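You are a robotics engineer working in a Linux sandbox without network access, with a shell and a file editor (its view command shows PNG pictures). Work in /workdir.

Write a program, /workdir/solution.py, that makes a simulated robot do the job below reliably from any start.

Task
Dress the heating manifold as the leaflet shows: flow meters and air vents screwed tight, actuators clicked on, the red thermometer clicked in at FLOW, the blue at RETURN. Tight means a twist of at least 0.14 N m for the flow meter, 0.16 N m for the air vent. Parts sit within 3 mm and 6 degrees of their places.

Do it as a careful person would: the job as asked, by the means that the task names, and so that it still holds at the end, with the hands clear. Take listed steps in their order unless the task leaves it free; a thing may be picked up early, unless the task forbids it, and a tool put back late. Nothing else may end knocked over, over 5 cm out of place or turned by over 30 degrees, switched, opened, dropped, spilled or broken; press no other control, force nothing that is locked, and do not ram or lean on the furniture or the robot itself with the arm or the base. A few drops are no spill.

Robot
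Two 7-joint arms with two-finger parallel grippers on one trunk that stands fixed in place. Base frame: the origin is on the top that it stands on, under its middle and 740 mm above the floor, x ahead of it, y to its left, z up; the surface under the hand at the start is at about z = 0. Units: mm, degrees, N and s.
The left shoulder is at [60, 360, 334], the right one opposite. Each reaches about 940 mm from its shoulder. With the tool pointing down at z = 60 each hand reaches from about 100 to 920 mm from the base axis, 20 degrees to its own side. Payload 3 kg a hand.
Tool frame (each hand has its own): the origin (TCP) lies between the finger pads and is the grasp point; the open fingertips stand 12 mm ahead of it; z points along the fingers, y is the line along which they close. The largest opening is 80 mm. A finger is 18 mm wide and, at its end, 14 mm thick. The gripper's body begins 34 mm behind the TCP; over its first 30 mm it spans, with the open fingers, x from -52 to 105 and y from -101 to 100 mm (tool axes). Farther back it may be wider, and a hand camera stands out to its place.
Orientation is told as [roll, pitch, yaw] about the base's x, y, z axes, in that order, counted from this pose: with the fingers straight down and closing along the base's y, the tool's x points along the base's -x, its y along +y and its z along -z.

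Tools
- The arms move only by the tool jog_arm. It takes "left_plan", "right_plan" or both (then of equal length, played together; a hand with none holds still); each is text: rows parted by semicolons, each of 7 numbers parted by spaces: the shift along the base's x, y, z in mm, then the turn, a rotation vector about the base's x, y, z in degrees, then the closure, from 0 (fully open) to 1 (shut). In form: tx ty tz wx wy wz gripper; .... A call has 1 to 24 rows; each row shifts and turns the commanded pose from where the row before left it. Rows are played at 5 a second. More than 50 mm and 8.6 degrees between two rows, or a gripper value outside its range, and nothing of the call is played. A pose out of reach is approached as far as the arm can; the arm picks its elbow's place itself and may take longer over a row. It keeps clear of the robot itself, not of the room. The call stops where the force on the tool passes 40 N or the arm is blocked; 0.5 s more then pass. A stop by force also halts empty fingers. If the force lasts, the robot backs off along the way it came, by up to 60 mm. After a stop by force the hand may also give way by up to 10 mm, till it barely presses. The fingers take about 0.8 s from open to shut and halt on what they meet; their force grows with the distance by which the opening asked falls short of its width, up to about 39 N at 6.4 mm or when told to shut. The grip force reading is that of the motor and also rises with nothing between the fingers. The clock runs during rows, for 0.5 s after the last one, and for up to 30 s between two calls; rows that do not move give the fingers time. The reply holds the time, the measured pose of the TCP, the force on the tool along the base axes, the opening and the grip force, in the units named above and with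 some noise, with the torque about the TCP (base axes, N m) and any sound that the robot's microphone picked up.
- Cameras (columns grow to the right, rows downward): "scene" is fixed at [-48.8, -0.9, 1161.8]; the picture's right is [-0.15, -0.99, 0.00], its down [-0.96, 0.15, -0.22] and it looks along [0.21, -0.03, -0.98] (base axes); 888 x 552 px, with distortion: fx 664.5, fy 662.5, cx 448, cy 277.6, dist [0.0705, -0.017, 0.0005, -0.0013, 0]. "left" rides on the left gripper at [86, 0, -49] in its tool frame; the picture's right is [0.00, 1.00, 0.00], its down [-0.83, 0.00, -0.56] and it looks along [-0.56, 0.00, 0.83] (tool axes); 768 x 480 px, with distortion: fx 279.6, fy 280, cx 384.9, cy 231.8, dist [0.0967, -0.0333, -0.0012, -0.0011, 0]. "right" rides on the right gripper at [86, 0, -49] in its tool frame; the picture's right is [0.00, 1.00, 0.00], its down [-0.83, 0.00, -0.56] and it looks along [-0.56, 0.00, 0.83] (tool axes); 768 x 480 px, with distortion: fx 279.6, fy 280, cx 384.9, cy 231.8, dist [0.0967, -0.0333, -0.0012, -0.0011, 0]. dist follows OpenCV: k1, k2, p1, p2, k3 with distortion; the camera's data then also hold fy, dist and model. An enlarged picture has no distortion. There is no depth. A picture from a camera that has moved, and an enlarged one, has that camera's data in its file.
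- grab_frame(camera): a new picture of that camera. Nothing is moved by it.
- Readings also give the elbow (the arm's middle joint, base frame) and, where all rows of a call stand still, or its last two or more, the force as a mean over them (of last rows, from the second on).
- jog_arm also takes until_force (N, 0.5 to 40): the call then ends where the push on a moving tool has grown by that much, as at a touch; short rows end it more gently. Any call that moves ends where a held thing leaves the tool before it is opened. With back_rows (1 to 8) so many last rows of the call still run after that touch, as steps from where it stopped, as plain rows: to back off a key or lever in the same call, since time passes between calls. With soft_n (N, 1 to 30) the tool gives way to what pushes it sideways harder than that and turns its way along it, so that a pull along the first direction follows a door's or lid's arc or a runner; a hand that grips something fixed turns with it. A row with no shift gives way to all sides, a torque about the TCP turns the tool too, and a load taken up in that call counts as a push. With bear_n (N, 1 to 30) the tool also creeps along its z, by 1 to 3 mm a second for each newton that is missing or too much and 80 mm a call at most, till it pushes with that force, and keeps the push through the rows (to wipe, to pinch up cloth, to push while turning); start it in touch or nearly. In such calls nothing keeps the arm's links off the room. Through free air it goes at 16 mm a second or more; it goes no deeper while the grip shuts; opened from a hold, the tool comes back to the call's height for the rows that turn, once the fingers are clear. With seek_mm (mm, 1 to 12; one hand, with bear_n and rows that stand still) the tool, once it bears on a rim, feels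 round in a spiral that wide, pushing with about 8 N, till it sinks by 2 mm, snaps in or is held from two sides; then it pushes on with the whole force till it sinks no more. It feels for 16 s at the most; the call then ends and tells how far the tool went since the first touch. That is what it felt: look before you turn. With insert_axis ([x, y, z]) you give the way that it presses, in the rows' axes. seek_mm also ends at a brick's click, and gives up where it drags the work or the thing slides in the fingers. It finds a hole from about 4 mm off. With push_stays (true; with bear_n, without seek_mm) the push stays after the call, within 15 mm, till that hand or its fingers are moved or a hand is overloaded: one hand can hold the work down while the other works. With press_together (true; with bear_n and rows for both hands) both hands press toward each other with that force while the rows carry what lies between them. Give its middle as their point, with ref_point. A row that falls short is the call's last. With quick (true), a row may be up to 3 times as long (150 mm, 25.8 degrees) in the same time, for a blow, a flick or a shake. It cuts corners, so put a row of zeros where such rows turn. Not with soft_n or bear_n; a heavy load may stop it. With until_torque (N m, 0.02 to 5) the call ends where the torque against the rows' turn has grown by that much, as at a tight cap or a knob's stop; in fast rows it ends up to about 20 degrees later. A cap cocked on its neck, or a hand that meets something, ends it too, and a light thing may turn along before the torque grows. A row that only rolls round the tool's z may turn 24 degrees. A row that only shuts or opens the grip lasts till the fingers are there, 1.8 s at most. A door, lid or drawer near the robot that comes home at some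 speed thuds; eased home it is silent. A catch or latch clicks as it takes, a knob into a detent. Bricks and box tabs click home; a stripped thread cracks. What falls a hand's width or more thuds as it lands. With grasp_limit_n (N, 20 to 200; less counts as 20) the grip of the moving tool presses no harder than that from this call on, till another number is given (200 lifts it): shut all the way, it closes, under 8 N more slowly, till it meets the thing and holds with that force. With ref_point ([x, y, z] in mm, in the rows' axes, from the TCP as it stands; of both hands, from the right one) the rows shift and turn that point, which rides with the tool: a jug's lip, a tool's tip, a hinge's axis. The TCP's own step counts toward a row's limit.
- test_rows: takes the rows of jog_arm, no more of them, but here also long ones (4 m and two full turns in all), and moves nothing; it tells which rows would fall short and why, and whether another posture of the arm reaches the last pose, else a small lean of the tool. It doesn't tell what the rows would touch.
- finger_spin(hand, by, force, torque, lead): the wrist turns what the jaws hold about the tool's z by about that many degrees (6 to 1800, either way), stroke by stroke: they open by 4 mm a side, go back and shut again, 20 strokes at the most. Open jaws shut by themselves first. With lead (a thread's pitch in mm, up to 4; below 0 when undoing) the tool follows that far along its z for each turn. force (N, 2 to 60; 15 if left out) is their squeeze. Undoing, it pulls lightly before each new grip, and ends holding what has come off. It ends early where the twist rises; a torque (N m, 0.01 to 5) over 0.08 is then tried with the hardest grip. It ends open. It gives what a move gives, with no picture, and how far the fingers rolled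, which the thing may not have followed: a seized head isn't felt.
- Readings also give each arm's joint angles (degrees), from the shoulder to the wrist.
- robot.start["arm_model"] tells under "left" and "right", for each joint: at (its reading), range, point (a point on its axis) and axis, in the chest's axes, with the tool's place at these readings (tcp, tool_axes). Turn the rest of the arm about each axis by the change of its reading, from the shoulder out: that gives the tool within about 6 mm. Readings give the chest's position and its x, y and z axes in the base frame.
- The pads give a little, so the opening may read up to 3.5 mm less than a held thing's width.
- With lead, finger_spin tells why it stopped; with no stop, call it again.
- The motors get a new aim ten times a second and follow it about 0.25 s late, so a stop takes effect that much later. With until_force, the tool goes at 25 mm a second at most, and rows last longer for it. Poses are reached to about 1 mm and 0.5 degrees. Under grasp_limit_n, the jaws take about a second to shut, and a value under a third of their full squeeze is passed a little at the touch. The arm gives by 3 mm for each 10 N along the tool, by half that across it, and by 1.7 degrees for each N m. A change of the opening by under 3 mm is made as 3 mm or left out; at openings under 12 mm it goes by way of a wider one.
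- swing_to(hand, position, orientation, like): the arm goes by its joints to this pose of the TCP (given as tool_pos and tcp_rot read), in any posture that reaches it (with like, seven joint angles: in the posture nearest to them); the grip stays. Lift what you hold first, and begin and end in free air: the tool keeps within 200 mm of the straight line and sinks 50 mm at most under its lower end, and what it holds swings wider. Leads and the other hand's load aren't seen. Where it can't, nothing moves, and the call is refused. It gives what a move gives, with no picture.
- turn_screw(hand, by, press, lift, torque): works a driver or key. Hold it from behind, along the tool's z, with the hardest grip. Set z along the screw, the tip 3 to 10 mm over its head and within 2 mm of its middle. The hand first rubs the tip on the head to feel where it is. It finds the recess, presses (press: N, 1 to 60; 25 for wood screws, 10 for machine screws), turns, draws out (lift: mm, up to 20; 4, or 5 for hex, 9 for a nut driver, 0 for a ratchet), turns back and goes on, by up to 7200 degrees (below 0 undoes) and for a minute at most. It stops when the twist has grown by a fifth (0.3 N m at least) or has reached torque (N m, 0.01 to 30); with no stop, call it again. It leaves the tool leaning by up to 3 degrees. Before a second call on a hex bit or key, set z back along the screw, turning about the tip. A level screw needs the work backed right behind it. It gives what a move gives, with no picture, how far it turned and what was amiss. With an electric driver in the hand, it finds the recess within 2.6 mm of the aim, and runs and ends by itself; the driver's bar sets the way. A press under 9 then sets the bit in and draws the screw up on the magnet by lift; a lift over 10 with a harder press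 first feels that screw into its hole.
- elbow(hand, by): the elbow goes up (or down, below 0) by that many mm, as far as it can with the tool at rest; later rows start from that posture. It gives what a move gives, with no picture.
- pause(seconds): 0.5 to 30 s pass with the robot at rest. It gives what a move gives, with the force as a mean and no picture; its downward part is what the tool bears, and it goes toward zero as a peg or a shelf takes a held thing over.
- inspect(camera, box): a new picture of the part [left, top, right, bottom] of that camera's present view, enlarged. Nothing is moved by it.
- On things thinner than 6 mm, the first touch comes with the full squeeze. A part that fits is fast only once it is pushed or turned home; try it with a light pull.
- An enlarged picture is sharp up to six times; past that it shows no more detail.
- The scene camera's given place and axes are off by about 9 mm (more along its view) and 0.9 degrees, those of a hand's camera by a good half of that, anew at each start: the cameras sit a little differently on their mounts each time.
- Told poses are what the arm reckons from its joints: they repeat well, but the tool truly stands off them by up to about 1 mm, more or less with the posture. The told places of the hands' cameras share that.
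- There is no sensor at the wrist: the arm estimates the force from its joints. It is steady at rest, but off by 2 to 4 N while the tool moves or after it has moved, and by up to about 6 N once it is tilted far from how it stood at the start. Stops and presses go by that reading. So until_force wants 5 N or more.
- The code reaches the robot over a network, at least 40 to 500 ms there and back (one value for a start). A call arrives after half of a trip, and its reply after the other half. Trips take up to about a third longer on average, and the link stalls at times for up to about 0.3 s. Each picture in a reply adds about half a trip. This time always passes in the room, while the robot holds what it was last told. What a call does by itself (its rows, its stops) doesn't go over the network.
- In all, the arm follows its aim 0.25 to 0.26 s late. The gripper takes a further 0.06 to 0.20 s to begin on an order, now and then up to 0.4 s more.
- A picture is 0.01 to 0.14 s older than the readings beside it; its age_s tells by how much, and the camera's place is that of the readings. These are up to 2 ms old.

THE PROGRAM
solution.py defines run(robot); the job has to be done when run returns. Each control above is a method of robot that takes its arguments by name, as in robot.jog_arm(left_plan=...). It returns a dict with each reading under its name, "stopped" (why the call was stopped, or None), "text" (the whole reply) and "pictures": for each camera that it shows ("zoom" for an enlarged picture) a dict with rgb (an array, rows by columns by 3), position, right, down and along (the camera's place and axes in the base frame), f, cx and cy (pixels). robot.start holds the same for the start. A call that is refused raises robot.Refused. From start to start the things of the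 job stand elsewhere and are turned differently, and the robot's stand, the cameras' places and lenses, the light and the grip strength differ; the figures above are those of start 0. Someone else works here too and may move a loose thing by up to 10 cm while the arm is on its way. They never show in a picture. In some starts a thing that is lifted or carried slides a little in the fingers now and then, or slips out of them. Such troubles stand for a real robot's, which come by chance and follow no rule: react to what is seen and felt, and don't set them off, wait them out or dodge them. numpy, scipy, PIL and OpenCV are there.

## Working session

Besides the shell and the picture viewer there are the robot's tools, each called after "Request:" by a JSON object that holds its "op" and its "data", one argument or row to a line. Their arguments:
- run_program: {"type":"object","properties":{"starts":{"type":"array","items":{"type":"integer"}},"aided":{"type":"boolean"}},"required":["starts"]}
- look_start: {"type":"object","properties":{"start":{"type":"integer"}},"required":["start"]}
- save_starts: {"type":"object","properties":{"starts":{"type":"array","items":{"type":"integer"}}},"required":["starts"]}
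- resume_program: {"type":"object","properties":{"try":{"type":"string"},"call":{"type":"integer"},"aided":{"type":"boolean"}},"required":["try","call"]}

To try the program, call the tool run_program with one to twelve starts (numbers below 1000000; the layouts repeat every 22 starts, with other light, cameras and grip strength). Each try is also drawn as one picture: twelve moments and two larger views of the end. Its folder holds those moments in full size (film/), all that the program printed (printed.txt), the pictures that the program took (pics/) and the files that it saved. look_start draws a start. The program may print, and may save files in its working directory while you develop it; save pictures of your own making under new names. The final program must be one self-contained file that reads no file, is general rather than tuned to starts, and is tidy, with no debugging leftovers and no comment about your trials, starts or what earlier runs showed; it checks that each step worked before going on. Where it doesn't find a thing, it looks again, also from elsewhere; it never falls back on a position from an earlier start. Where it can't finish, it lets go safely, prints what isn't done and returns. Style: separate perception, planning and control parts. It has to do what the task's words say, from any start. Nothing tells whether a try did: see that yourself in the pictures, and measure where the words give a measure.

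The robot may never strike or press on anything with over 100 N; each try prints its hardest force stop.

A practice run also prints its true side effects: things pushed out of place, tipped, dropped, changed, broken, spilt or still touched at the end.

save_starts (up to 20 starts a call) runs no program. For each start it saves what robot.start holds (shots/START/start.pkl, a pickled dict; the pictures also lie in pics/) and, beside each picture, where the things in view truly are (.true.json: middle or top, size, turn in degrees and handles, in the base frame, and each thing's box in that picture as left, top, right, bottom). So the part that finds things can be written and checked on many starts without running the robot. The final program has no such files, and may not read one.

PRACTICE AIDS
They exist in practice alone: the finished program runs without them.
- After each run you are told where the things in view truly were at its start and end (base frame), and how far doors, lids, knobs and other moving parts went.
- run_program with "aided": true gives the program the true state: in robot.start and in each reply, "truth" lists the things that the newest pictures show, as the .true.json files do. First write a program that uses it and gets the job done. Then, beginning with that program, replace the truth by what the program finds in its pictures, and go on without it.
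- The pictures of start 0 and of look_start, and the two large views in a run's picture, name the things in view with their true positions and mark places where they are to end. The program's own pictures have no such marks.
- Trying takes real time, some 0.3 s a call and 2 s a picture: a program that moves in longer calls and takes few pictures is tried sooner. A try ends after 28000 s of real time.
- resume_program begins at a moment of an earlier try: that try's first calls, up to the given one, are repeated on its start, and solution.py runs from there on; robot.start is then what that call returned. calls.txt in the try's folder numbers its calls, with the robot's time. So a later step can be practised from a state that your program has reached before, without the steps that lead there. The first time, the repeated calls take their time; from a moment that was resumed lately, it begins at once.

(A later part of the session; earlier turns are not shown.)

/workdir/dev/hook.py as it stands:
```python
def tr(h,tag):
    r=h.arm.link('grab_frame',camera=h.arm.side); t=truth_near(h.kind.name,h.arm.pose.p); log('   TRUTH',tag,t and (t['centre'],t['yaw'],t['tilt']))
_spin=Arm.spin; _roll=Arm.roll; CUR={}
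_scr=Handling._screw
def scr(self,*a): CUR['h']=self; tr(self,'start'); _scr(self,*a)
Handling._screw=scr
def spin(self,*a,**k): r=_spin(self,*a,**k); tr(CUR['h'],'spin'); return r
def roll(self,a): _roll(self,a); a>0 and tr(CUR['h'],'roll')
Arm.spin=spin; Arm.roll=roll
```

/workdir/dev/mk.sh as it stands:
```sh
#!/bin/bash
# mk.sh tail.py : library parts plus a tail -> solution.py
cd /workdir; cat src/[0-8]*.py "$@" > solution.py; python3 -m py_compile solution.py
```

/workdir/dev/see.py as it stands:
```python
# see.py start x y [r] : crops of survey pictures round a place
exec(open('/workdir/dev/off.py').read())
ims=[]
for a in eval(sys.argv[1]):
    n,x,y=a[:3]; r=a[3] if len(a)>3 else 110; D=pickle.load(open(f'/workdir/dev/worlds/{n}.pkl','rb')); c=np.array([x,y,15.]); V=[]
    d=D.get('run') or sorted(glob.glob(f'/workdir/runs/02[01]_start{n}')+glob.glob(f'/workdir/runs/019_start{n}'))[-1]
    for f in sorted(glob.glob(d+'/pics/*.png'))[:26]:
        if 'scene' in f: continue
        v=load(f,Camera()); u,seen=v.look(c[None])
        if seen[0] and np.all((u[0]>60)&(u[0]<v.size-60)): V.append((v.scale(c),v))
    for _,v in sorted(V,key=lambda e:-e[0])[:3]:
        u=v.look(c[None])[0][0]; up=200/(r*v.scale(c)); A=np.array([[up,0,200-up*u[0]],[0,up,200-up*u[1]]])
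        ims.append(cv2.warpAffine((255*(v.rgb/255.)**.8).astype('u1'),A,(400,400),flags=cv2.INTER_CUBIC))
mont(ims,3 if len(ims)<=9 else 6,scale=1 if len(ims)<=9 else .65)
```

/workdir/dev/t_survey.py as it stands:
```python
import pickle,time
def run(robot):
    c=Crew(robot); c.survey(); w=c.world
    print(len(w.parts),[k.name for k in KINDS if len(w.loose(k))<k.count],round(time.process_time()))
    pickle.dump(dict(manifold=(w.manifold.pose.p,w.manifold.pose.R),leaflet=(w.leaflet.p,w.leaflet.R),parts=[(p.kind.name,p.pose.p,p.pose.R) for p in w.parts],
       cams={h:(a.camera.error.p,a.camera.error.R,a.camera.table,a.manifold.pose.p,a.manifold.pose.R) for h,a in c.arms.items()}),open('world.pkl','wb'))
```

View /workdir/v/m.png

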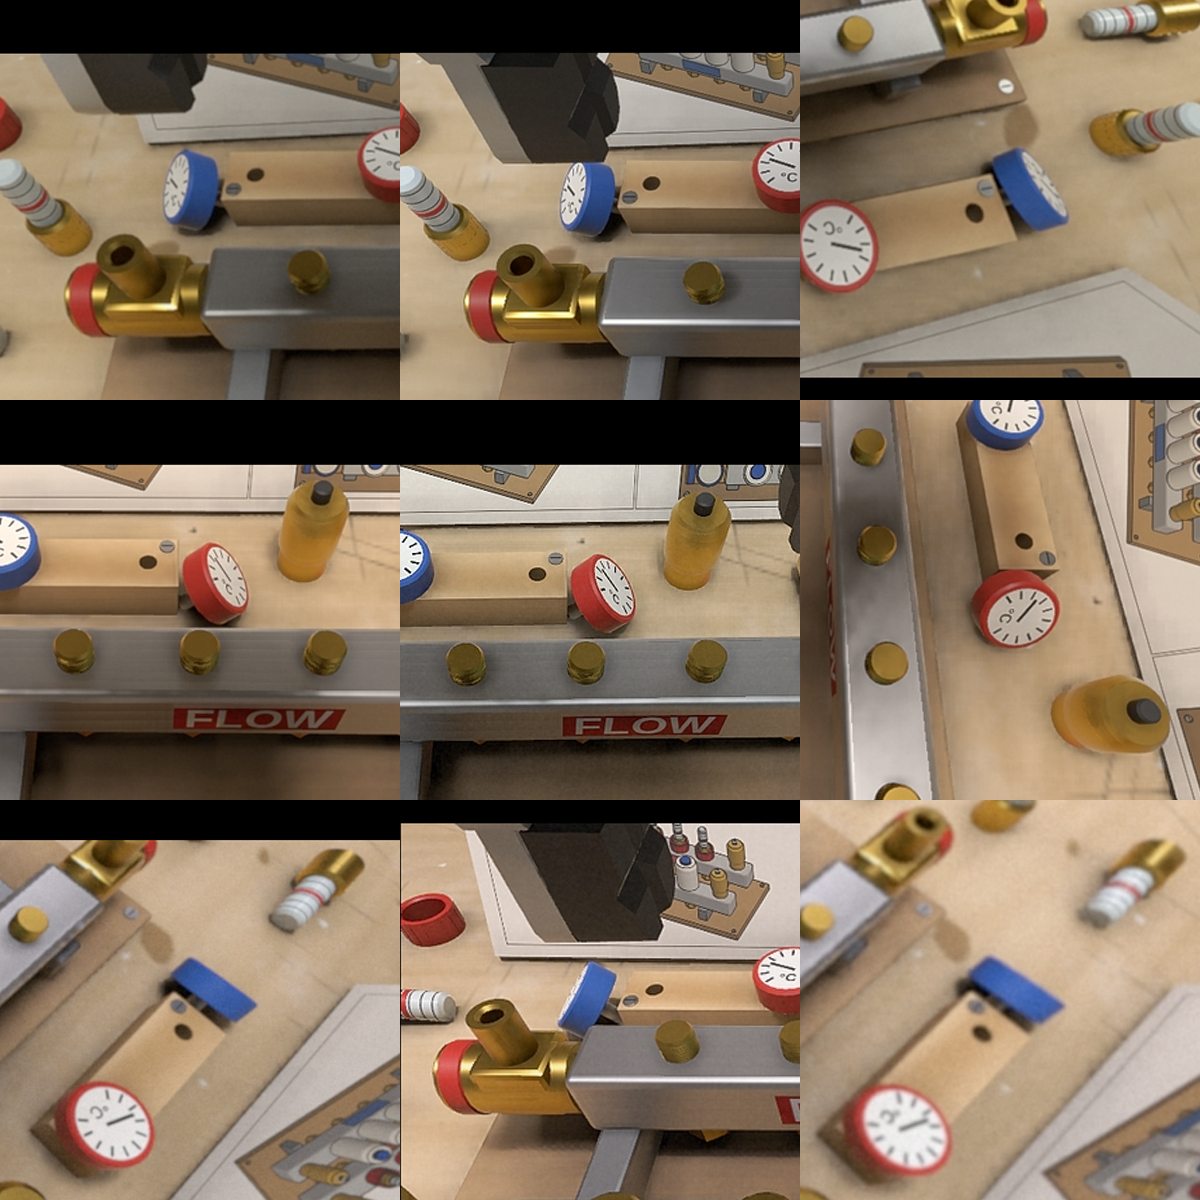

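```bash
cd /workdir; python3 dev/see.py "[(2,483,-161),(20,439,-247),(5,364,120),(10,184,413),(5,124,-490),(16,62,-239)]"; python3 dev/why2.py "[(2,(483,-161),0),(20,(439,-247),0),(5,(364,120),3),(10,(184,413),3)]" | cut -c1-170 | grep -v "^shift 11\|^shift 46" | awk '/=====/ || / r /|| n==3 {print} /=====/{n++} n==4 && / l /{print}' | uniq | head -120
```

```text
===== 2 air vent [ 482.82 -160.54   16.  ] local [197.94 -95.02  16.  ] axis [-0.03  1.    0.  ] leaflet [235.38 -80.02   0.  ]
stand 34 63 0  r hit19@20,100,-33:-35
stand 34 55 0  r table-5
stand 34 70 0  r hit19@21,101,-34:-34
shift 28 90 0  r hit19@-21,101,-34:-30
shift 28 -90 0  r hit19@21,-101,-34:-30
shift 28 70 0  r hit19@21,100,-34:-34
shift 28 -70 0  r hit19@-21,-100,-34:-34
shift 28 110 0  r hit19@-20,100,-33:-35
shift 28 -110 0  r hit19@20,-100,-33:-35
shift 28 90 20  r hit19@-21,101,-34:-31
shift 28 -90 20  r hit19@21,-101,-34:-31
shift 28 70 20  r hit19@-20,100,-34:-24
shift 28 -70 20  r hit19@20,-100,-34:-24
shift 28 110 20  r hit19@-20,100,-34:-38
shift 28 -110 20  r hit19@20,-100,-34:-38
shift 28 90 -20  r hit19@20,100,-34:-31
shift 28 -90 -20  r hit19@-20,-100,-34:-31
shift 28 70 -20  r hit19@21,101,-33:-39
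shift 28 -70 -20  r hit19@-20,-101,-34:-39
shift 28 110 -20  r hit19@21,101,-33:-25
shift 28 -110 -20  r hit19@-21,-101,-34:-25
shift 27.0 0.0 0.0 e r {'hit': 11} []
===== 20 air vent [ 439.3  -247.27   16.  ] local [ 154.88 -183.08   16.  ] axis [-0.69 -0.73  0.  ] leaflet [233.06 -43.94   0.  ]
stand 34 63 0  r hit15@20,50,-33:-16
stand 34 55 0  r table-5
stand 34 70 0  r hit15@21,50,-43:-16
shift 28 90 0  r hit15@20,70,-34:-14
shift 28 -90 0  r hit15@-20,-70,-34:-14
shift 28 70 0  r hit15@21,60,-34:-15
shift 28 -70 0  r hit15@-52,-23,-54:-15
shift 28 110 0  r hit15@0,101,-34:-15
shift 28 -110 0  r hit15@0,-101,-34:-15
shift 28 90 20  r hit15@21,60,-34:-16
shift 28 -90 20  r hit15@-21,-60,-34:-16
shift 28 70 20  r hit15@10,60,-33:-16
shift 28 -70 20  r hit15@-10,-60,-33:-16
shift 28 110 20  r hit15@10,70,-34:-15
shift 28 -110 20  r hit15@-10,-70,-34:-15
shift 28 90 -20  r hit15@21,101,-34:-16
shift 28 -90 -20  r hit15@-21,-101,-34:-16
shift 28 70 -20  r hit15@10,101,-34:-16
shift 28 -70 -20  r hit15@-10,-101,-34:-16
shift 28 110 -20  r hit15@21,101,-34:-4
shift 28 -110 -20  r hit19@110,12,-62:-16
shift 27.0 0.0 0.0 e r {'hit': 11} []
===== 5 flow meter [363.95 120.32  10.98] local [ 79.17 134.53  10.98] axis [ 0.87 -0.48 -0.12] leaflet [241.53 -89.38   0.  ]
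stand 42 72 0  l hit16@10,50,-33:-18
stand 42 72 0  r hit16@10,50,-33:-18
stand 42 77 0  l hit16@20,60,-34:-17
stand 42 77 0  r hit16@20,60,-34:-17
stand 42 67 0  l hit16@0,40,-34:-18
stand 42 67 0  r hit16@0,40,-34:-18
shift 36 90 0  l hit16@20,40,-34:-18
shift 36 90 0  r hit16@20,40,-34:-18
shift 36 -90 0  l hit16@-20,-40,-34:-18
shift 36 -90 0  r hit16@-20,-40,-34:-18
shift 36 70 0  l hit16@20,60,-34:-19
shift 36 70 0  r hit16@20,60,-34:-19
shift 36 -70 0  l hit16@-20,-60,-33:-19
shift 36 -70 0  r hit16@-20,-60,-33:-19
shift 36 110 0  l hit18@-21,101,-43:-9
shift 36 110 0  r hit18@-21,101,-43:-9
shift 36 -110 0  l hit18@21,-101,-43:-9
shift 36 -110 0  r hit18@21,-101,-43:-9
shift 36 90 20  l hit16@10,70,-34:-17
shift 36 90 20  r hit16@10,70,-34:-17
shift 36 -90 20  l hit16@-10,-70,-34:-17
shift 36 -90 20  r hit16@-10,-70,-34:-17
shift 36 70 20  l hit15@0,90,-34:-16
shift 36 70 20  r hit15@0,90,-34:-16
shift 36 -70 20  l hit15@0,-90,-34:-16
shift 36 -70 20  r hit15@0,-90,-34:-16
shift 36 110 20  l hit15@21,50,-34:-13
shift 36 110 20  r hit15@21,50,-34:-13
shift 36 -110 20  l hit15@-20,-60,-34:-13
shift 36 -110 20  r hit15@-20,-60,-34:-13
shift 36 90 -20  l hit17@-21,101,-34:-16
shift 36 90 -20  r hit17@-21,101,-34:-16
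shift 36 -90 -20  l hit17@21,-101,-34:-16
shift 36 -90 -20  r hit17@21,-101,-34:-16
shift 36 70 -20  l hit16@20,30,-43:-18
shift 36 70 -20  r hit16@20,30,-43:-18
shift 36 -70 -20  l hit16@-20,-30,-43:-18
shift 36 -70 -20  r hit16@-20,-30,-43:-18
shift 36 110 -20  l hit18@-10,101,-34:-16
shift 36 110 -20  r hit18@-10,101,-34:-16
shift 36 -110 -20  l hit18@10,-101,-34:-16
shift 36 -110 -20  r hit18@10,-101,-34:-16
shift 36 90 40  l hit16@-11,47,-28:-17
shift 36 90 40  r hit16@-11,47,-28:-17
shift 36 -90 40  l hit16@11,-47,-28:-17
shift 36 -90 40  r hit16@11,-47,-28:-17
shift 36 70 40  l hit16@-10,42,-13:-14
shift 36 70 40  r hit16@-10,42,-13:-14
shift 36 -70 40  l hit16@10,-42,-13:-14
shift 36 -70 40  r hit16@10,-42,-13:-14
shift 36 110 40  l hit16@0,47,-23:-17
shift 36 110 40  r hit16@0,47,-23:-17
shift 36 -110 40  l hit16@0,-47,-23:-17
shift 36 -110 40  r hit16@0,-47,-23:-17
shift 36 90 -40  l hit18@21,100,-34:-17
shift 36 90 -40  r hit18@21,100,-34:-17
shift 36 -90 -40  l hit18@-21,-100,-34:-17
shift 36 -90 -40  r hit18@-21,-100,-34:-17
shift 36 70 -40  l hit18@0,100,-34:-18
shift 36 70 -40  r hit18@0,100,-34:-18
shift 36 -70 -40  l hit16@-44,-22,-54:-18
shift 36 -70 -40  r hit16@-44,-22,-54:-18
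shift 36 110 -40  l hit17@21,100,-34:-12
shift 36 110 -40  r hit17@21,100,-34:-12
shift 36 -110 -40  l hit17@-21,-100,-34:-12
shift 36 -110 -40  r hit17@-21,-100,-34:-12
===== 10 flow meter [183.63 412.73  10.98] local [-101.1   277.64   10.98] axis [-0.75  0.65 -0.12] leaflet [237.09 -74.89   0.  ]
stand 42 72 0  l hit6@0,-101,-107:-44
stand 42 72 0  r hit6@0,-101,-107:-44
stand 42 77 0  l hit6@10,-100,-107:-44
stand 42 77 0  r hit6@10,-100,-107:-44
stand 42 67 0  l hit6@-10,-101,-108:-44
stand 42 67 0  r hit6@-10,-101,-108:-44
```

View /workdir/v/m.png

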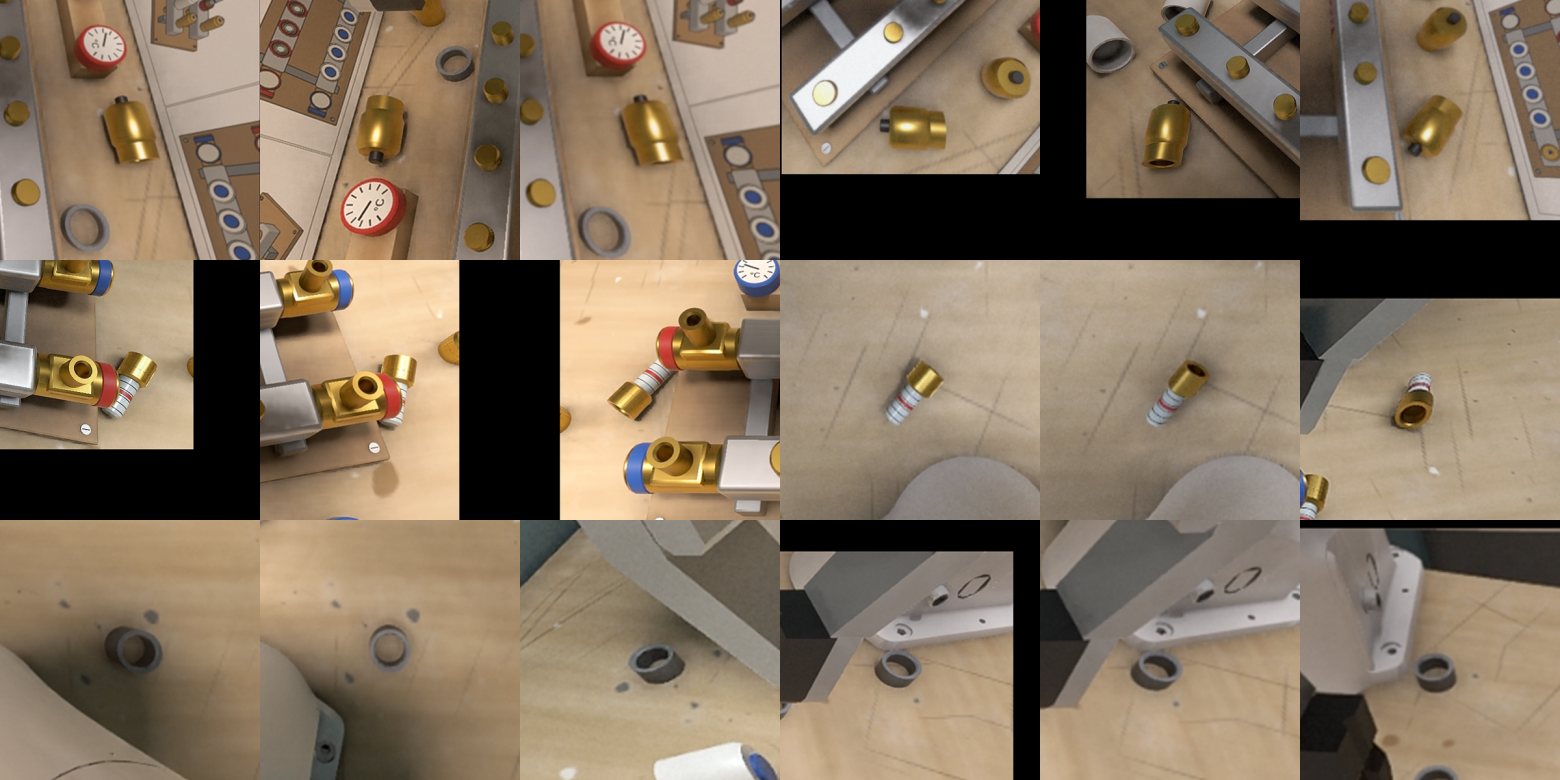

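```bash
cd /workdir; rm dev/worlds/14.pkl dev/worlds/20.pkl; dev/mk.sh dev/t_survey.py
```

```text
(no output)
```

Request:
{"op": "run_program", "data": {
  "starts": [6,7,11,12,14,15,17,18,19,20,21]
}}

```text
start 6: the simulator could not run this start; take another

start 7: the simulator could not run this start; take another

start 11: the simulator could not run this start; take another

start 12: the simulator could not run this start; take another

start 14: the simulator could not run this start; take another

start 15: the simulator could not run this start; take another

start 17: the simulator could not run this start; take another

start 18: the program ran to its end; ended at 48 s after 50 calls; force stops 0; side effects: none; picture: runs/025_start18/film.png
truly, at the start (base frame, mm): locking collar middle [42.0, 200.0, 8.0], turned -120.0 degrees; adapter ring middle [194.0, -73.0, 6.0], turned -128.0 degrees; locking collar middle [353.0, 371.0, 8.0], turned 89.0 degrees; adapter ring middle [182.0, -136.0, 6.0], turned -159.0 degrees; locking collar middle [542.0, 234.0, 8.0], turned 42.0 degrees; adapter ring middle [172.0, -230.0, 6.0], turned 17.0 degrees; locking collar middle [441.0, 267.0, 8.0], turned 155.0 degrees; adapter ring middle [416.0, -270.0, 6.0], turned -164.0 degrees; flow meter middle [277.0, 206.0, 11.0], turned 164.0 degrees; valve actuator middle [350.0, -320.0, 21.0], turned 148.0 degrees; flow meter middle [135.0, 171.0, 11.0], turned 172.0 degrees; valve actuator middle [209.0, -305.0, 21.0], turned -158.0 degrees; flow meter middle [378.0, 190.0, 11.0], turned -165.0 degrees; valve actuator middle [451.0, -331.0, 27.0], turned -91.0 degrees; flow meter middle [367.0, 297.0, 28.0], turned -112.0 degrees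; valve actuator middle [530.0, -385.0, 21.0], turned 123.0 degrees
truly, at the end (base frame, mm): locking collar middle [42.0, 200.0, 8.0], turned -120.0 degrees; adapter ring middle [194.0, -73.0, 6.0], turned -128.0 degrees; locking collar middle [353.0, 371.0, 8.0], turned 89.0 degrees; adapter ring middle [182.0, -136.0, 6.0], turned -159.0 degrees; locking collar middle [542.0, 234.0, 8.0], turned 42.0 degrees; adapter ring middle [172.0, -230.0, 6.0], turned 17.0 degrees; locking collar middle [441.0, 267.0, 8.0], turned 155.0 degrees; adapter ring middle [416.0, -270.0, 6.0], turned -164.0 degrees; flow meter middle [277.0, 206.0, 11.0], turned 164.0 degrees; valve actuator middle [350.0, -320.0, 21.0], turned 148.0 degrees; flow meter middle [135.0, 171.0, 11.0], turned 172.0 degrees; valve actuator middle [209.0, -305.0, 21.0], turned -158.0 degrees; flow meter middle [378.0, 190.0, 11.0], turned -165.0 degrees; valve actuator middle [451.0, -331.0, 27.0], turned -91.0 degrees; flow meter middle [367.0, 297.0, 28.0], turned -112.0 degrees; valve actuator middle [530.0, -385.0, 21.0], turned 123.0 degrees
20 [] 110

start 19: the simulator could not run this start; take another

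start 20: the program crashed; ended at 26 s after 26 calls; force stops 0; side effects: none; picture: runs/025_start20/film.png
truly, at the start (base frame, mm): locking collar middle [75.0, -61.0, 8.0], turned -60.0 degrees; adapter ring middle [440.0, -525.0, 6.0], turned 131.0 degrees; locking collar middle [354.0, 300.0, 8.0], turned 40.0 degrees; adapter ring middle [188.0, -213.0, 6.0], turned -103.0 degrees; locking collar middle [102.0, 139.0, 8.0], turned 72.0 degrees; adapter ring middle [200.0, -432.0, 6.0], turned -69.0 degrees; locking collar middle [551.0, 153.0, 8.0], turned 82.0 degrees; adapter ring middle [170.0, -491.0, 6.0], turned -87.0 degrees; flow meter middle [306.0, 102.0, 11.0], turned -171.0 degrees; valve actuator middle [339.0, -360.0, 21.0], turned -94.0 degrees; flow meter middle [248.0, 154.0, 11.0], turned -166.0 degrees; valve actuator middle [329.0, -451.0, 21.0], turned -140.0 degrees; flow meter middle [392.0, 133.0, 28.0], turned -111.0 degrees; valve actuator middle [430.0, -380.0, 21.0], turned -41.0 degrees; flow meter middle [468.0, 133.0, 11.0], turned -88.0 degrees; valve actuator middle [588.0, -436.0, 21.0], turned -131.0 degrees
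truly, at the end (base frame, mm): locking collar middle [75.0, -61.0, 8.0], turned -60.0 degrees; adapter ring middle [440.0, -525.0, 6.0], turned 131.0 degrees; locking collar middle [354.0, 300.0, 8.0], turned 40.0 degrees; adapter ring middle [188.0, -213.0, 6.0], turned -103.0 degrees; locking collar middle [102.0, 139.0, 8.0], turned 72.0 degrees; adapter ring middle [200.0, -432.0, 6.0], turned -69.0 degrees; locking collar middle [551.0, 153.0, 8.0], turned 82.0 degrees; adapter ring middle [170.0, -491.0, 6.0], turned -87.0 degrees; flow meter middle [306.0, 102.0, 11.0], turned -171.0 degrees; valve actuator middle [339.0, -360.0, 21.0], turned -94.0 degrees; flow meter middle [248.0, 154.0, 11.0], turned -166.0 degrees; valve actuator middle [329.0, -451.0, 21.0], turned -140.0 degrees; flow meter middle [392.0, 133.0, 28.0], turned -111.0 degrees; valve actuator middle [430.0, -380.0, 21.0], turned -41.0 degrees; flow meter middle [468.0, 133.0, 11.0], turned -88.0 degrees; valve actuator middle [588.0, -436.0, 21.0], turned -131.0 degrees
Traceback (most recent call last):
  File "solution.py", line 1942, in run
    c=Crew(robot); c.survey(); w=c.world
                   ~~~~~~~~^^
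  File "solution.py", line 1632, in survey
    sweep, (circle, close[side]) = self._sweep(arm), self._circle(arm)
                                   ~~~~~~~~~~~^^^^^
  File "solution.py", line 1594, in _sweep
    self.take_turn(arm)
    ~~~~~~~~~~~~~~^^^^^
  File "solution.py", line 1590, in take_turn
    self.park(self.arms[other(arm.side)])
    ~~~~~~~~~^^^^^^^^^^^^^^^^^^^^^^^^^^^^
  File "solution.py", line 1567, in park
    self.travel(arm, goal)
    ~~~~~~~~~~~^^^^^^^^^^^
  File "solution.py", line 1562, in travel
    arm.swing(q)
    ~~~~~~~~~^^^
  File "solution.py", line 1501, in swing
    reply = self.link("swing_to", hand=self.side, position=target.p.round(2).tolist(),
  File "solution.py", line 1423, in __call__
    raise Trouble(f"{name} was refused: {refusal}") from None
<run_path>.Trouble: swing_to was refused: it found no way there; nothing moved

start 21: the simulator could not run this start; take another
```

```bash
cd /workdir; free -m; pgrep -af python | cut -c1-150; ls -d runs/025*; ls runs/025_start6 2>/dev/null; tail -8 runs/025_start20/calls.txt; cat runs/025_start20/printed.txt | head -3; wc -l solution.py
```

```text
               total        used        free      shared  buff/cache   available
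Mem:            3984         283        3792          13          66        3701
Swap:              0           0           0
runs/025_start11
runs/025_start12
runs/025_start14
runs/025_start15
runs/025_start17
runs/025_start18
runs/025_start19
runs/025_start20
runs/025_start21
runs/025_start6
runs/025_start7
pics
printed.txt
solution.py
18 19.6 s swing_to
19 20.5 s jog_arm
20 20.6 s grab_frame
21 20.8 s inspect
22 23.5 s swing_to
23 24.3 s jog_arm
24 24.5 s grab_frame
25 24.7 s inspect
Traceback (most recent call last):
1945 solution.py
```

```bash
cd /workdir; ls; ls dev src; wc -l src/*.py; cat src/00_head.py src/10_shapes.py
```

```text
__pycache__
dev
pics
runs
shots
solution.py
src
start0
v
dev:
base.py
collect.py
d_left0.npy
d_left0b.npy
eval_find.py
eval_held.py
eval_plan.py
fit0.py
fit_manifold.py
held_cases.py
hook.py
jm.py
lathe_tmp.py
lg.sh
log.py
meas.py
mk.sh
mont.py
off.py
overlay_fix.py
resume.json
see.py
shape_fit.py
t_j.py
t_job.py
t_mech.py
t_pos.py
t_survey.py
t_x.py
why.py
why2.py
worlds
x_base.py

src:
00_head.py
10_shapes.py
20_view.py
30_find.py
40_chain.py
45_world.py
50_plan.py
60_arm.py
70_crew.py
75_handling.py
80_job.py
  176 src/00_head.py
  207 src/10_shapes.py
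  247 src/20_view.py
  187 src/30_find.py
   77 src/40_chain.py
  211 src/45_world.py
  282 src/50_plan.py
  149 src/60_arm.py
  135 src/70_crew.py
  189 src/75_handling.py
   79 src/80_job.py
 1939 total
"""Dresses a floor heating manifold with two arms, in the order of its leaflet.

Sections: geometry, what the things look like, perception, planning, control, the job.
Lengths are in mm and angles in degrees, in the robot's base frame unless a name says otherwise.
"""
import copy
import itertools
from dataclasses import dataclass, field
from functools import cache, cached_property

import cv2
import numpy as np
from scipy.optimize import least_squares
from scipy.spatial.transform import Rotation

# ======================================================================================
# Geometry
# ======================================================================================

EX, EY, UP = np.eye(3)
HANDS = ("left", "right")
TOOL_DOWN = np.diag([-1.0, 1.0, -1.0])


def unit(v):
    v = np.asarray(v, float)
    return v / np.maximum(np.linalg.norm(v, axis=-1, keepdims=True), 1e-12)


def turn(vector):
    """Rotation matrix of a rotation vector."""
    return cv2.Rodrigues(np.radians(np.asarray(vector, float)))[0]


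def turns(axis, angles):
    """Rotation matrices about one axis, one for each angle."""
    cross, angles = np.cross(np.eye(3), axis), np.radians(angles)[:, None, None]
    return np.eye(3) + np.sin(angles) * cross + (1 - np.cos(angles)) * (cross @ cross)


def angle_about(axis, a, b):
    """The angle by which a has to turn about an axis to face the way of b."""
    return np.degrees(np.arctan2(np.cross(a, b) @ axis, np.sum(a * b, -1) - (a @ axis) * (b @ axis)))


def turn_vector(matrix):
    return np.degrees(Rotation.from_matrix(matrix).as_rotvec())


def angle_between(a, b):
    return float(np.degrees(np.arccos(np.clip(unit(a) @ unit(b), -1, 1))))


def turn_onto(a, b):
    """The shortest rotation that takes direction a to direction b."""
    return turn(unit(np.cross(a, b)) * angle_between(a, b))


def direction(heading, tilt=90.0):
    """Unit vector that leans by tilt from the vertical toward heading."""
    h, t = np.radians([heading, tilt])
    return np.array([np.sin(t) * np.cos(h), np.sin(t) * np.sin(h), np.cos(t)])


def heading_of(v):
    return float(np.degrees(np.arctan2(v[1], v[0])))


def ramp(x, low, high):
    """0 at low, 1 at high and linear between them."""
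    return np.clip((x - low) / (high - low), 0, 1)


def grid(*axes):
    """All combinations of the given values, one to a row."""
    return np.stack(np.meshgrid(*axes, indexing="ij"), -1).reshape(-1, len(axes)).astype(float)


def span(half, step):
    return np.linspace(-half, half, 2 * int(np.ceil(half / step)) + 1)


class Pose:
    """A rigid placement. The z axis of a part runs from its foot to its top."""

    def __init__(self, p, R=np.eye(3)):
        self.p, self.R = np.array(p, float), np.array(R, float)

    @classmethod
    def along(cls, p, axis):
        side = unit(np.cross(EY if abs(axis[1]) < 0.9 else EX, axis))
        return cls(p, np.column_stack([side, np.cross(axis, side), axis]))

    @property
    def axis(self):
        return self.R[:, 2]

    def at(self, height):
        return self.p + height * self.axis

    def __call__(self, points):
        return np.asarray(points, float) @ self.R.T + self.p

    def local(self, points):
        return (np.asarray(points, float) - self.p) @ self.R

    def __mul__(self, other):
        return Pose(self(other.p), self.R @ other.R)

    def inverse(self):
        return Pose(-self.p @ self.R, self.R.T)

    def shifted(self, by):
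        return Pose(self.p + by, self.R)

    def turned(self, R, about):
        return Pose(about + R @ (self.p - about), R @ self.R)

    def offset_to(self, other):
        """The shift and the rotation vector that lead to another pose."""
        return np.r_[other.p - self.p, turn_vector(other.R @ self.R.T)]

    def is_near(self, other, distance, angle):
        return np.linalg.norm(other.p - self.p) < distance and np.linalg.norm(self.offset_to(other)[3:]) < angle


class Solid:
    """A box, or a cylinder round its z axis, given by its middle and its half sizes."""

    def __init__(self, pose, half, cylinder=False):
        self.pose, self.half, self.cylinder = pose, np.array(half, float), cylinder

    @classmethod
    def box(cls, x, y, z):
        low, high = np.transpose([x, y, z])
        return cls(Pose((low + high) / 2), (high - low) / 2)

    @classmethod
    def rod(cls, a, b, radius):
        a, b = np.array(a, float), np.array(b, float)
        return cls(Pose.along((a + b) / 2, unit(b - a)), [radius, radius, np.linalg.norm(b - a) / 2], True)

    def moved(self, pose):
        return Solid(pose * self.pose, self.half, self.cylinder)

    def distance(self, points):
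        """How far each point lies outside; negative inside."""
        x, y, z = np.abs(self.pose.local(points)).T
        if self.cylinder:
            over = np.array([np.hypot(x, y) - self.half[0], z - self.half[2]])
        else:
            over = np.array([x, y, z]) - self.half[:, None]
        return np.sqrt(np.sum(np.maximum(over, 0) ** 2, 0)) + np.minimum(over.max(0), 0)

    def surface(self, spacing):
        points = grid(*(span(half, spacing) for half in self.half))
        scale = np.abs(points) / self.half
        if self.cylinder:
            points[:, :2] = unit(points[:, :2]) * self.half[0] * scale[:, :2].max(1, keepdims=True)
        return self.pose(points[scale.max(1) > 0.999])

    def first_hit(self, origin, rays):
        """How far along each ray the solid begins; infinite where the ray misses it."""
        start, rays = self.pose.local(origin), rays @ self.pose.R + 1e-9
        ends = (np.array([-self.half, self.half])[:, None] - start) / rays
        enter, leave = ends.min(0), ends.max(0)
        if self.cylinder:
            flat = np.sum(rays[:, :2] ** 2, 1)
            middle = -(rays[:, :2] @ start[:2]) / flat
            chord = middle ** 2 + (self.half[0] ** 2 - start[:2] @ start[:2]) / flat
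            chord = np.sign(chord) * np.sqrt(np.abs(chord))
            enter[:, :2], leave[:, :2] = (middle - chord)[:, None], (middle + chord)[:, None]
        enter, leave = enter.max(1), leave.min(1)
        return np.where((enter < leave) & (leave > 0), enter, np.inf)


# ======================================================================================
# What the things look like
# ======================================================================================

BRASS, RED, BLUE, PALE, PLAIN = range(5)


class Lathe:
    """A solid of revolution. Its outline lists (radius, height, colour of the face that follows),
    from the underside outward, up the wall and inward across the top."""

    CELL = 0.2

    def __init__(self, outline):
        self.rh = np.array([corner[:2] for corner in outline], float)
        self.colours = np.array([corner[2] for corner in outline])
        self.radius, self.height = self.rh.max(0)
        self.core = np.zeros((int(self.height / self.CELL) + 8, int(self.radius / self.CELL) + 8), np.uint8)
        cv2.fillPoly(self.core, [np.int32(np.round(self.rh / self.CELL + [0, 3]))], 1)
        self.core = cv2.erode(self.core, np.ones((3, 3), np.uint8))
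        self.step = np.roll(self.rh, -1, 0) - self.rh
        self.length = np.linalg.norm(self.step, axis=1)
        self.normal = unit(self.step[:, ::-1] * [1, -1])

    def _in_sight(self, points, eye):
        """Which points the solid itself does not hide; all in its own frame."""
        reach = np.arange(0.8, np.hypot(self.height, 2 * self.radius), 1.3)
        probe = points[:, None] + unit(eye - points)[:, None] * reach[:, None]
        col = np.clip(np.hypot(probe[..., 0], probe[..., 1]) / self.CELL + 0.5, 0, self.core.shape[1] - 1)
        row = np.clip(probe[..., 2] / self.CELL + 3.5, 0, self.core.shape[0] - 1)
        return ~self.core[row.astype(int), col.astype(int)].any(1)

    @staticmethod
    def _points(r, h, phi):
        return np.stack(np.broadcast_arrays(r * np.cos(phi), r * np.sin(phi), h), -1).reshape(-1, 3)

    def edges(self, pose, eye, spacing):
        """Points and tangents of the rims and the silhouette that are seen from eye."""
        eye = pose.local(eye)
        toward, away = np.arctan2(eye[1], eye[0]), max(np.hypot(*eye[:2]), 1e-6)
        points, tangents = [], []
        for (r, h), (dr, dh), (nr, nh), length in zip(self.rh, self.step, self.normal, self.length):
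            if r > 0:
                count = max(8, int(2 * np.pi * r / spacing))
                phi = toward + 2 * np.pi * np.arange(count) / count
                points.append(self._points(r, h, phi))
                tangents.append(self._points(1.0, 0.0, phi + np.pi / 2))
            grazing = (nr * r - nh * (eye[2] - h)) / (nr * away) if nr > 0.1 else 2
            if abs(grazing) < 1 and r + dr > 0:
                count = max(1, int(length / spacing))
                t = (np.arange(count) + 0.5) / count
                for phi in toward + np.arccos(grazing) * np.array([1, -1]):
                    points.append(self._points(r + t * dr, h + t * dh, phi))
                    tangents.append(self._points(np.full(count, dr / length), dh / length, phi))
        points, tangents = np.vstack(points), np.vstack(tangents)
        seen = self._in_sight(points, eye)
        return pose(points[seen]), tangents[seen] @ pose.R.T

    def skin(self, pose, eye, spacing):
        """Points on the coloured faces that are seen from eye, their colours and their apparent areas."""
        eye = pose.local(eye)
        points, colours, areas = [], [], []
        for (r, h), (dr, dh), (nr, nh), length, colour in zip(self.rh, self.step, self.normal, self.length,
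                                                              self.colours):
            if colour == PLAIN or r + dr / 2 <= 0:
                continue
            rows, count = max(1, int(length / spacing)), max(8, int(2 * np.pi * (r + dr / 2) / spacing))
            t, phi = grid((np.arange(rows) + 0.5) / rows, 2 * np.pi * np.arange(count) / count).T
            face = self._points(r + t * dr, h + t * dh, phi)
            facing = np.sum(self._points(nr, nh, phi) * unit(eye - face), 1)
            front = facing > 0.25
            points.append(face[front])
            colours.append(np.full(front.sum(), colour))
            areas.append((facing * length / rows * 2 * np.pi * (r + t * dr) / count)[front])
        points = np.vstack(points)
        seen = self._in_sight(points, eye)
        return pose(points[seen]), np.concatenate(colours)[seen], np.concatenate(areas)[seen]


class Kind(Lathe):
    """One sort of part. Besides standing on its foot it may lie with its axis at the given tilt.
    It is searched for by its mark: a colour and the height at which there is most of it."""

    def __init__(self, name, count, outline, hull, mark, lying=None):
        super().__init__(outline)
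        self.name, self.count, self.mark, self.lying = name, count, mark, lying
        self.solids = [Solid.rod(low * UP, high * UP, radius) for radius, low, high in hull]

    def resting(self, place, axis=UP):
        """The pose on the table with the middle of the part over a place."""
        foot = np.array([*place[:2], 0.0]) - axis * self.height / 2
        foot[2] = np.max(self.rh @ [np.hypot(*axis[:2]), -axis[2]])
        return Pose.along(foot, axis)

    def middle(self, pose):
        return pose.at(self.height / 2)


def thermometer(name, colour):
    return Kind(name, 1, [(0, 0, PLAIN), (4, 0, PLAIN), (4, 18, PLAIN), (20, 18, colour), (20, 30.5, colour),
                          (18.5, 32, colour), (16.5, 32, PALE), (0, 32, PLAIN)],
                hull=[(4, 0, 18), (20, 18, 32)], mark=(colour, 28), lying=48.4)


METER = Kind("flow meter", 4, [(0, 12, PLAIN), (8.5, 12, PLAIN), (8.5, 0, BRASS), (12, 0, BRASS), (12, 20, BRASS),
                               (10, 22, BRASS), (8, 22, PALE), (8, 34.7, PLAIN), (8, 38, PALE), (8, 54, PALE),
                               (6, 56, PALE), (0, 56, PLAIN)],
             hull=[(12, 0, 22), (8, 22, 56)], mark=(BRASS, 11), lying=96.7)
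VENT = Kind("air vent", 2, [(0, 12, PLAIN), (9, 12, PLAIN), (9, 0, BRASS), (13.5, 0, BRASS), (13.5, 14, BRASS),
                            (16, 16.3, BRASS), (16, 42, BRASS), (13, 46, BRASS), (5, 46, PLAIN), (5, 54, PLAIN),
                            (0, 54, PLAIN)],
            hull=[(16, 0, 46), (5, 46, 54)], mark=(BRASS, 24), lying=90.0)
COLLAR = Kind("locking collar", 4, [(12.6, 0, PLAIN), (17, 0, RED), (17, 16, RED), (13.8, 16, RED), (12.6, 14.8, RED)],
              hull=[(17, 0, 16)], mark=(RED, 12))
RING = Kind("adapter ring", 4, [(12.4, 0, PLAIN), (16.5, 0, PALE), (16.5, 11, PALE), (13.4, 11, PALE),
                                (12.4, 10, PALE)],
            hull=[(16.5, 0, 11)], mark=(PALE, 8))
ACTUATOR = Kind("actuator", 4, [(0, 19, PLAIN), (17, 19, PLAIN), (17, 1.5, PLAIN), (18.5, 0, PALE), (20.5, 0, PALE),
                                (20.5, 46, PALE), (18, 50, PALE), (10.3, 50, BLUE), (10.3, 53, BLUE), (0, 53, PLAIN)],
                hull=[(20.5, 0, 50), (10, 50, 53)], mark=(PALE, 25), lying=90.0)
RED_DIAL, BLUE_DIAL = thermometer("red thermometer", RED), thermometer("blue thermometer", BLUE)
KINDS = (METER, VENT, COLLAR, RED_DIAL, BLUE_DIAL, RING, ACTUATOR)


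def stud(radius, height, chamfer):
    return Lathe([(0, 0, PLAIN), (radius, 0, BRASS), (radius, height - chamfer, BRASS),
                  (radius - chamfer, height, BRASS), (0, height, PLAIN)])


class Manifold:
    """The manifold and what stands with it, in a frame on the table under the first RETURN valve."""

    BAR, RACKED, FLOW, RETURN = 66.5, 6.0, 90.0, 0.0
    CIRCUITS, VENT_END, WELL_END = (0.0, -50.0, -100.0, -150.0), -215.0, 69.0
    METER_STUD, VENT_STUD, VALVE = stud(7.75, 10.4, 1), stud(8.5, 10.4, 1), stud(12, 12.5, 1.5)
    WELL = Lathe([(4.4, 0, PLAIN), (9, 0, BRASS), (9, 19.6, BRASS), (5.85, 19.6, PLAIN), (4.4, 18.2, PLAIN)])
    MIDDLE = np.array([45.0, -70.0, BAR])

    def __init__(self, pose):
        self.pose = pose

    def on_bar(self, bar, y, height=0.0):
        return self.pose * Pose([bar, y, self.BAR + height])

    @property
    def fittings(self):
        """The turned brass fittings on the bars, each with its pose."""
        rows = [(self.METER_STUD, self.FLOW, y) for y in self.CIRCUITS]
        rows += [(self.VALVE, self.RETURN, y) for y in self.CIRCUITS]
        for bar in (self.FLOW, self.RETURN):
            rows += [(self.VENT_STUD, bar, self.VENT_END), (self.WELL, bar, self.WELL_END)]
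        return [(shape, self.on_bar(bar, y)) for shape, bar, y in rows]

    @cached_property
    def solids(self):
        """Board, bars, ball valves, the thermometers' rack and the two walls of the corner."""
        own = [Solid.box((-41, 131), (-255, 110), (-50, 10)), Solid.box((164, 194), (-42, 62), (-50, 24)),
               Solid.box((435, 900), (-900, 1500), (-50, 2000)), Solid.box((-900, 900), (-1200, -660), (-50, 2000))]
        for bar in (self.FLOW, self.RETURN):
            own += [Solid.box((bar - 16, bar + 16), (-233, 101), (10, self.BAR)),
                    Solid.box((bar - 19, bar + 19), (40, 101), (10, self.BAR - 2))]
        return [solid.moved(self.pose) for solid in own]

    def on_table(self, points):
        """Which points lie over the table between the robot's stand and the walls."""
        x, y, _ = np.moveaxis(self.pose.local(points), -1, 0)
        return (points[..., 0] > -20) & (x < 425) & (y > -655) & (y < 640)


class Leaflet:
    """The sloping sheet, in a frame at the middle of its foot with z up the slope."""

    width, height = 430.0, 308.0
    USUAL = Pose([234, -44, 0], turn(30 * EY))

    @classmethod
    def solid(cls, pose, wider=0.0):
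        half = cls.width / 2 + wider
        return Solid.box((0, 150), (-half, half), (-90, cls.height + 4)).moved(pose)

    @classmethod
    def edges(cls, pose, eye, spacing):
        foot, side = span(cls.width / 2, 4 * spacing), np.arange(0, cls.height / 2, 4 * spacing)
        points = np.vstack([grid([0], foot, [0]), grid([0], [-cls.width / 2, cls.width / 2], side)])
        return pose(points), np.repeat([EY, UP], [len(foot), 2 * len(side)], 0) @ pose.R.T


# The gripper in its tool frame, and the robot's own stand in the base frame.
HAND_CAMERA = Pose([86, 0, -49], np.column_stack([EY, unit([-0.827, 0, -0.562]), unit([-0.562, 0, 0.827])]))
HAND = [Solid.box((-21, 21), (-101, 101), (-108, -34)), Solid.box((-52, -21), (-23, 23), (-82, -45)),
        Solid.box((-13, 13), (-13, 13), (-25, 2)).moved(HAND_CAMERA),
        Solid.box((21, 87), (-13, 13), (-108, -64)), Solid.rod([0, 0, -108], [0, 0, -210], 50)]
STAND = [Solid.rod([0, 0, -50], [0, 0, 60], 48), Solid.box((-60, 65), (-24, 24), (60, 130)),
         Solid.rod([0, 0, 130], [0, 0, 1300], 30),
         *(solid.moved(Pose([60, y, 0])) for y in (360, -360)
           for solid in (Solid.box((-155, 28), (-95, 95), (-50, 20)), Solid.box((-155, 0), (-75, 75), (0, 130)),
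                         Solid.rod(-50 * UP, 70 * UP, 74), Solid.rod(70 * UP, 400 * UP, 64)))]


def fingers(opening):
    half = opening / 2
    return [Solid.box((-x, x), sorted((side * half, side * (half + thick))), z)
            for side in (1, -1)
            for x, thick, z in ((9, 15, (-6, 12)), (10, 18, (-14, -6)), (10, 22, (-23, -14)), (11, 27, (-34, -23)))]
```

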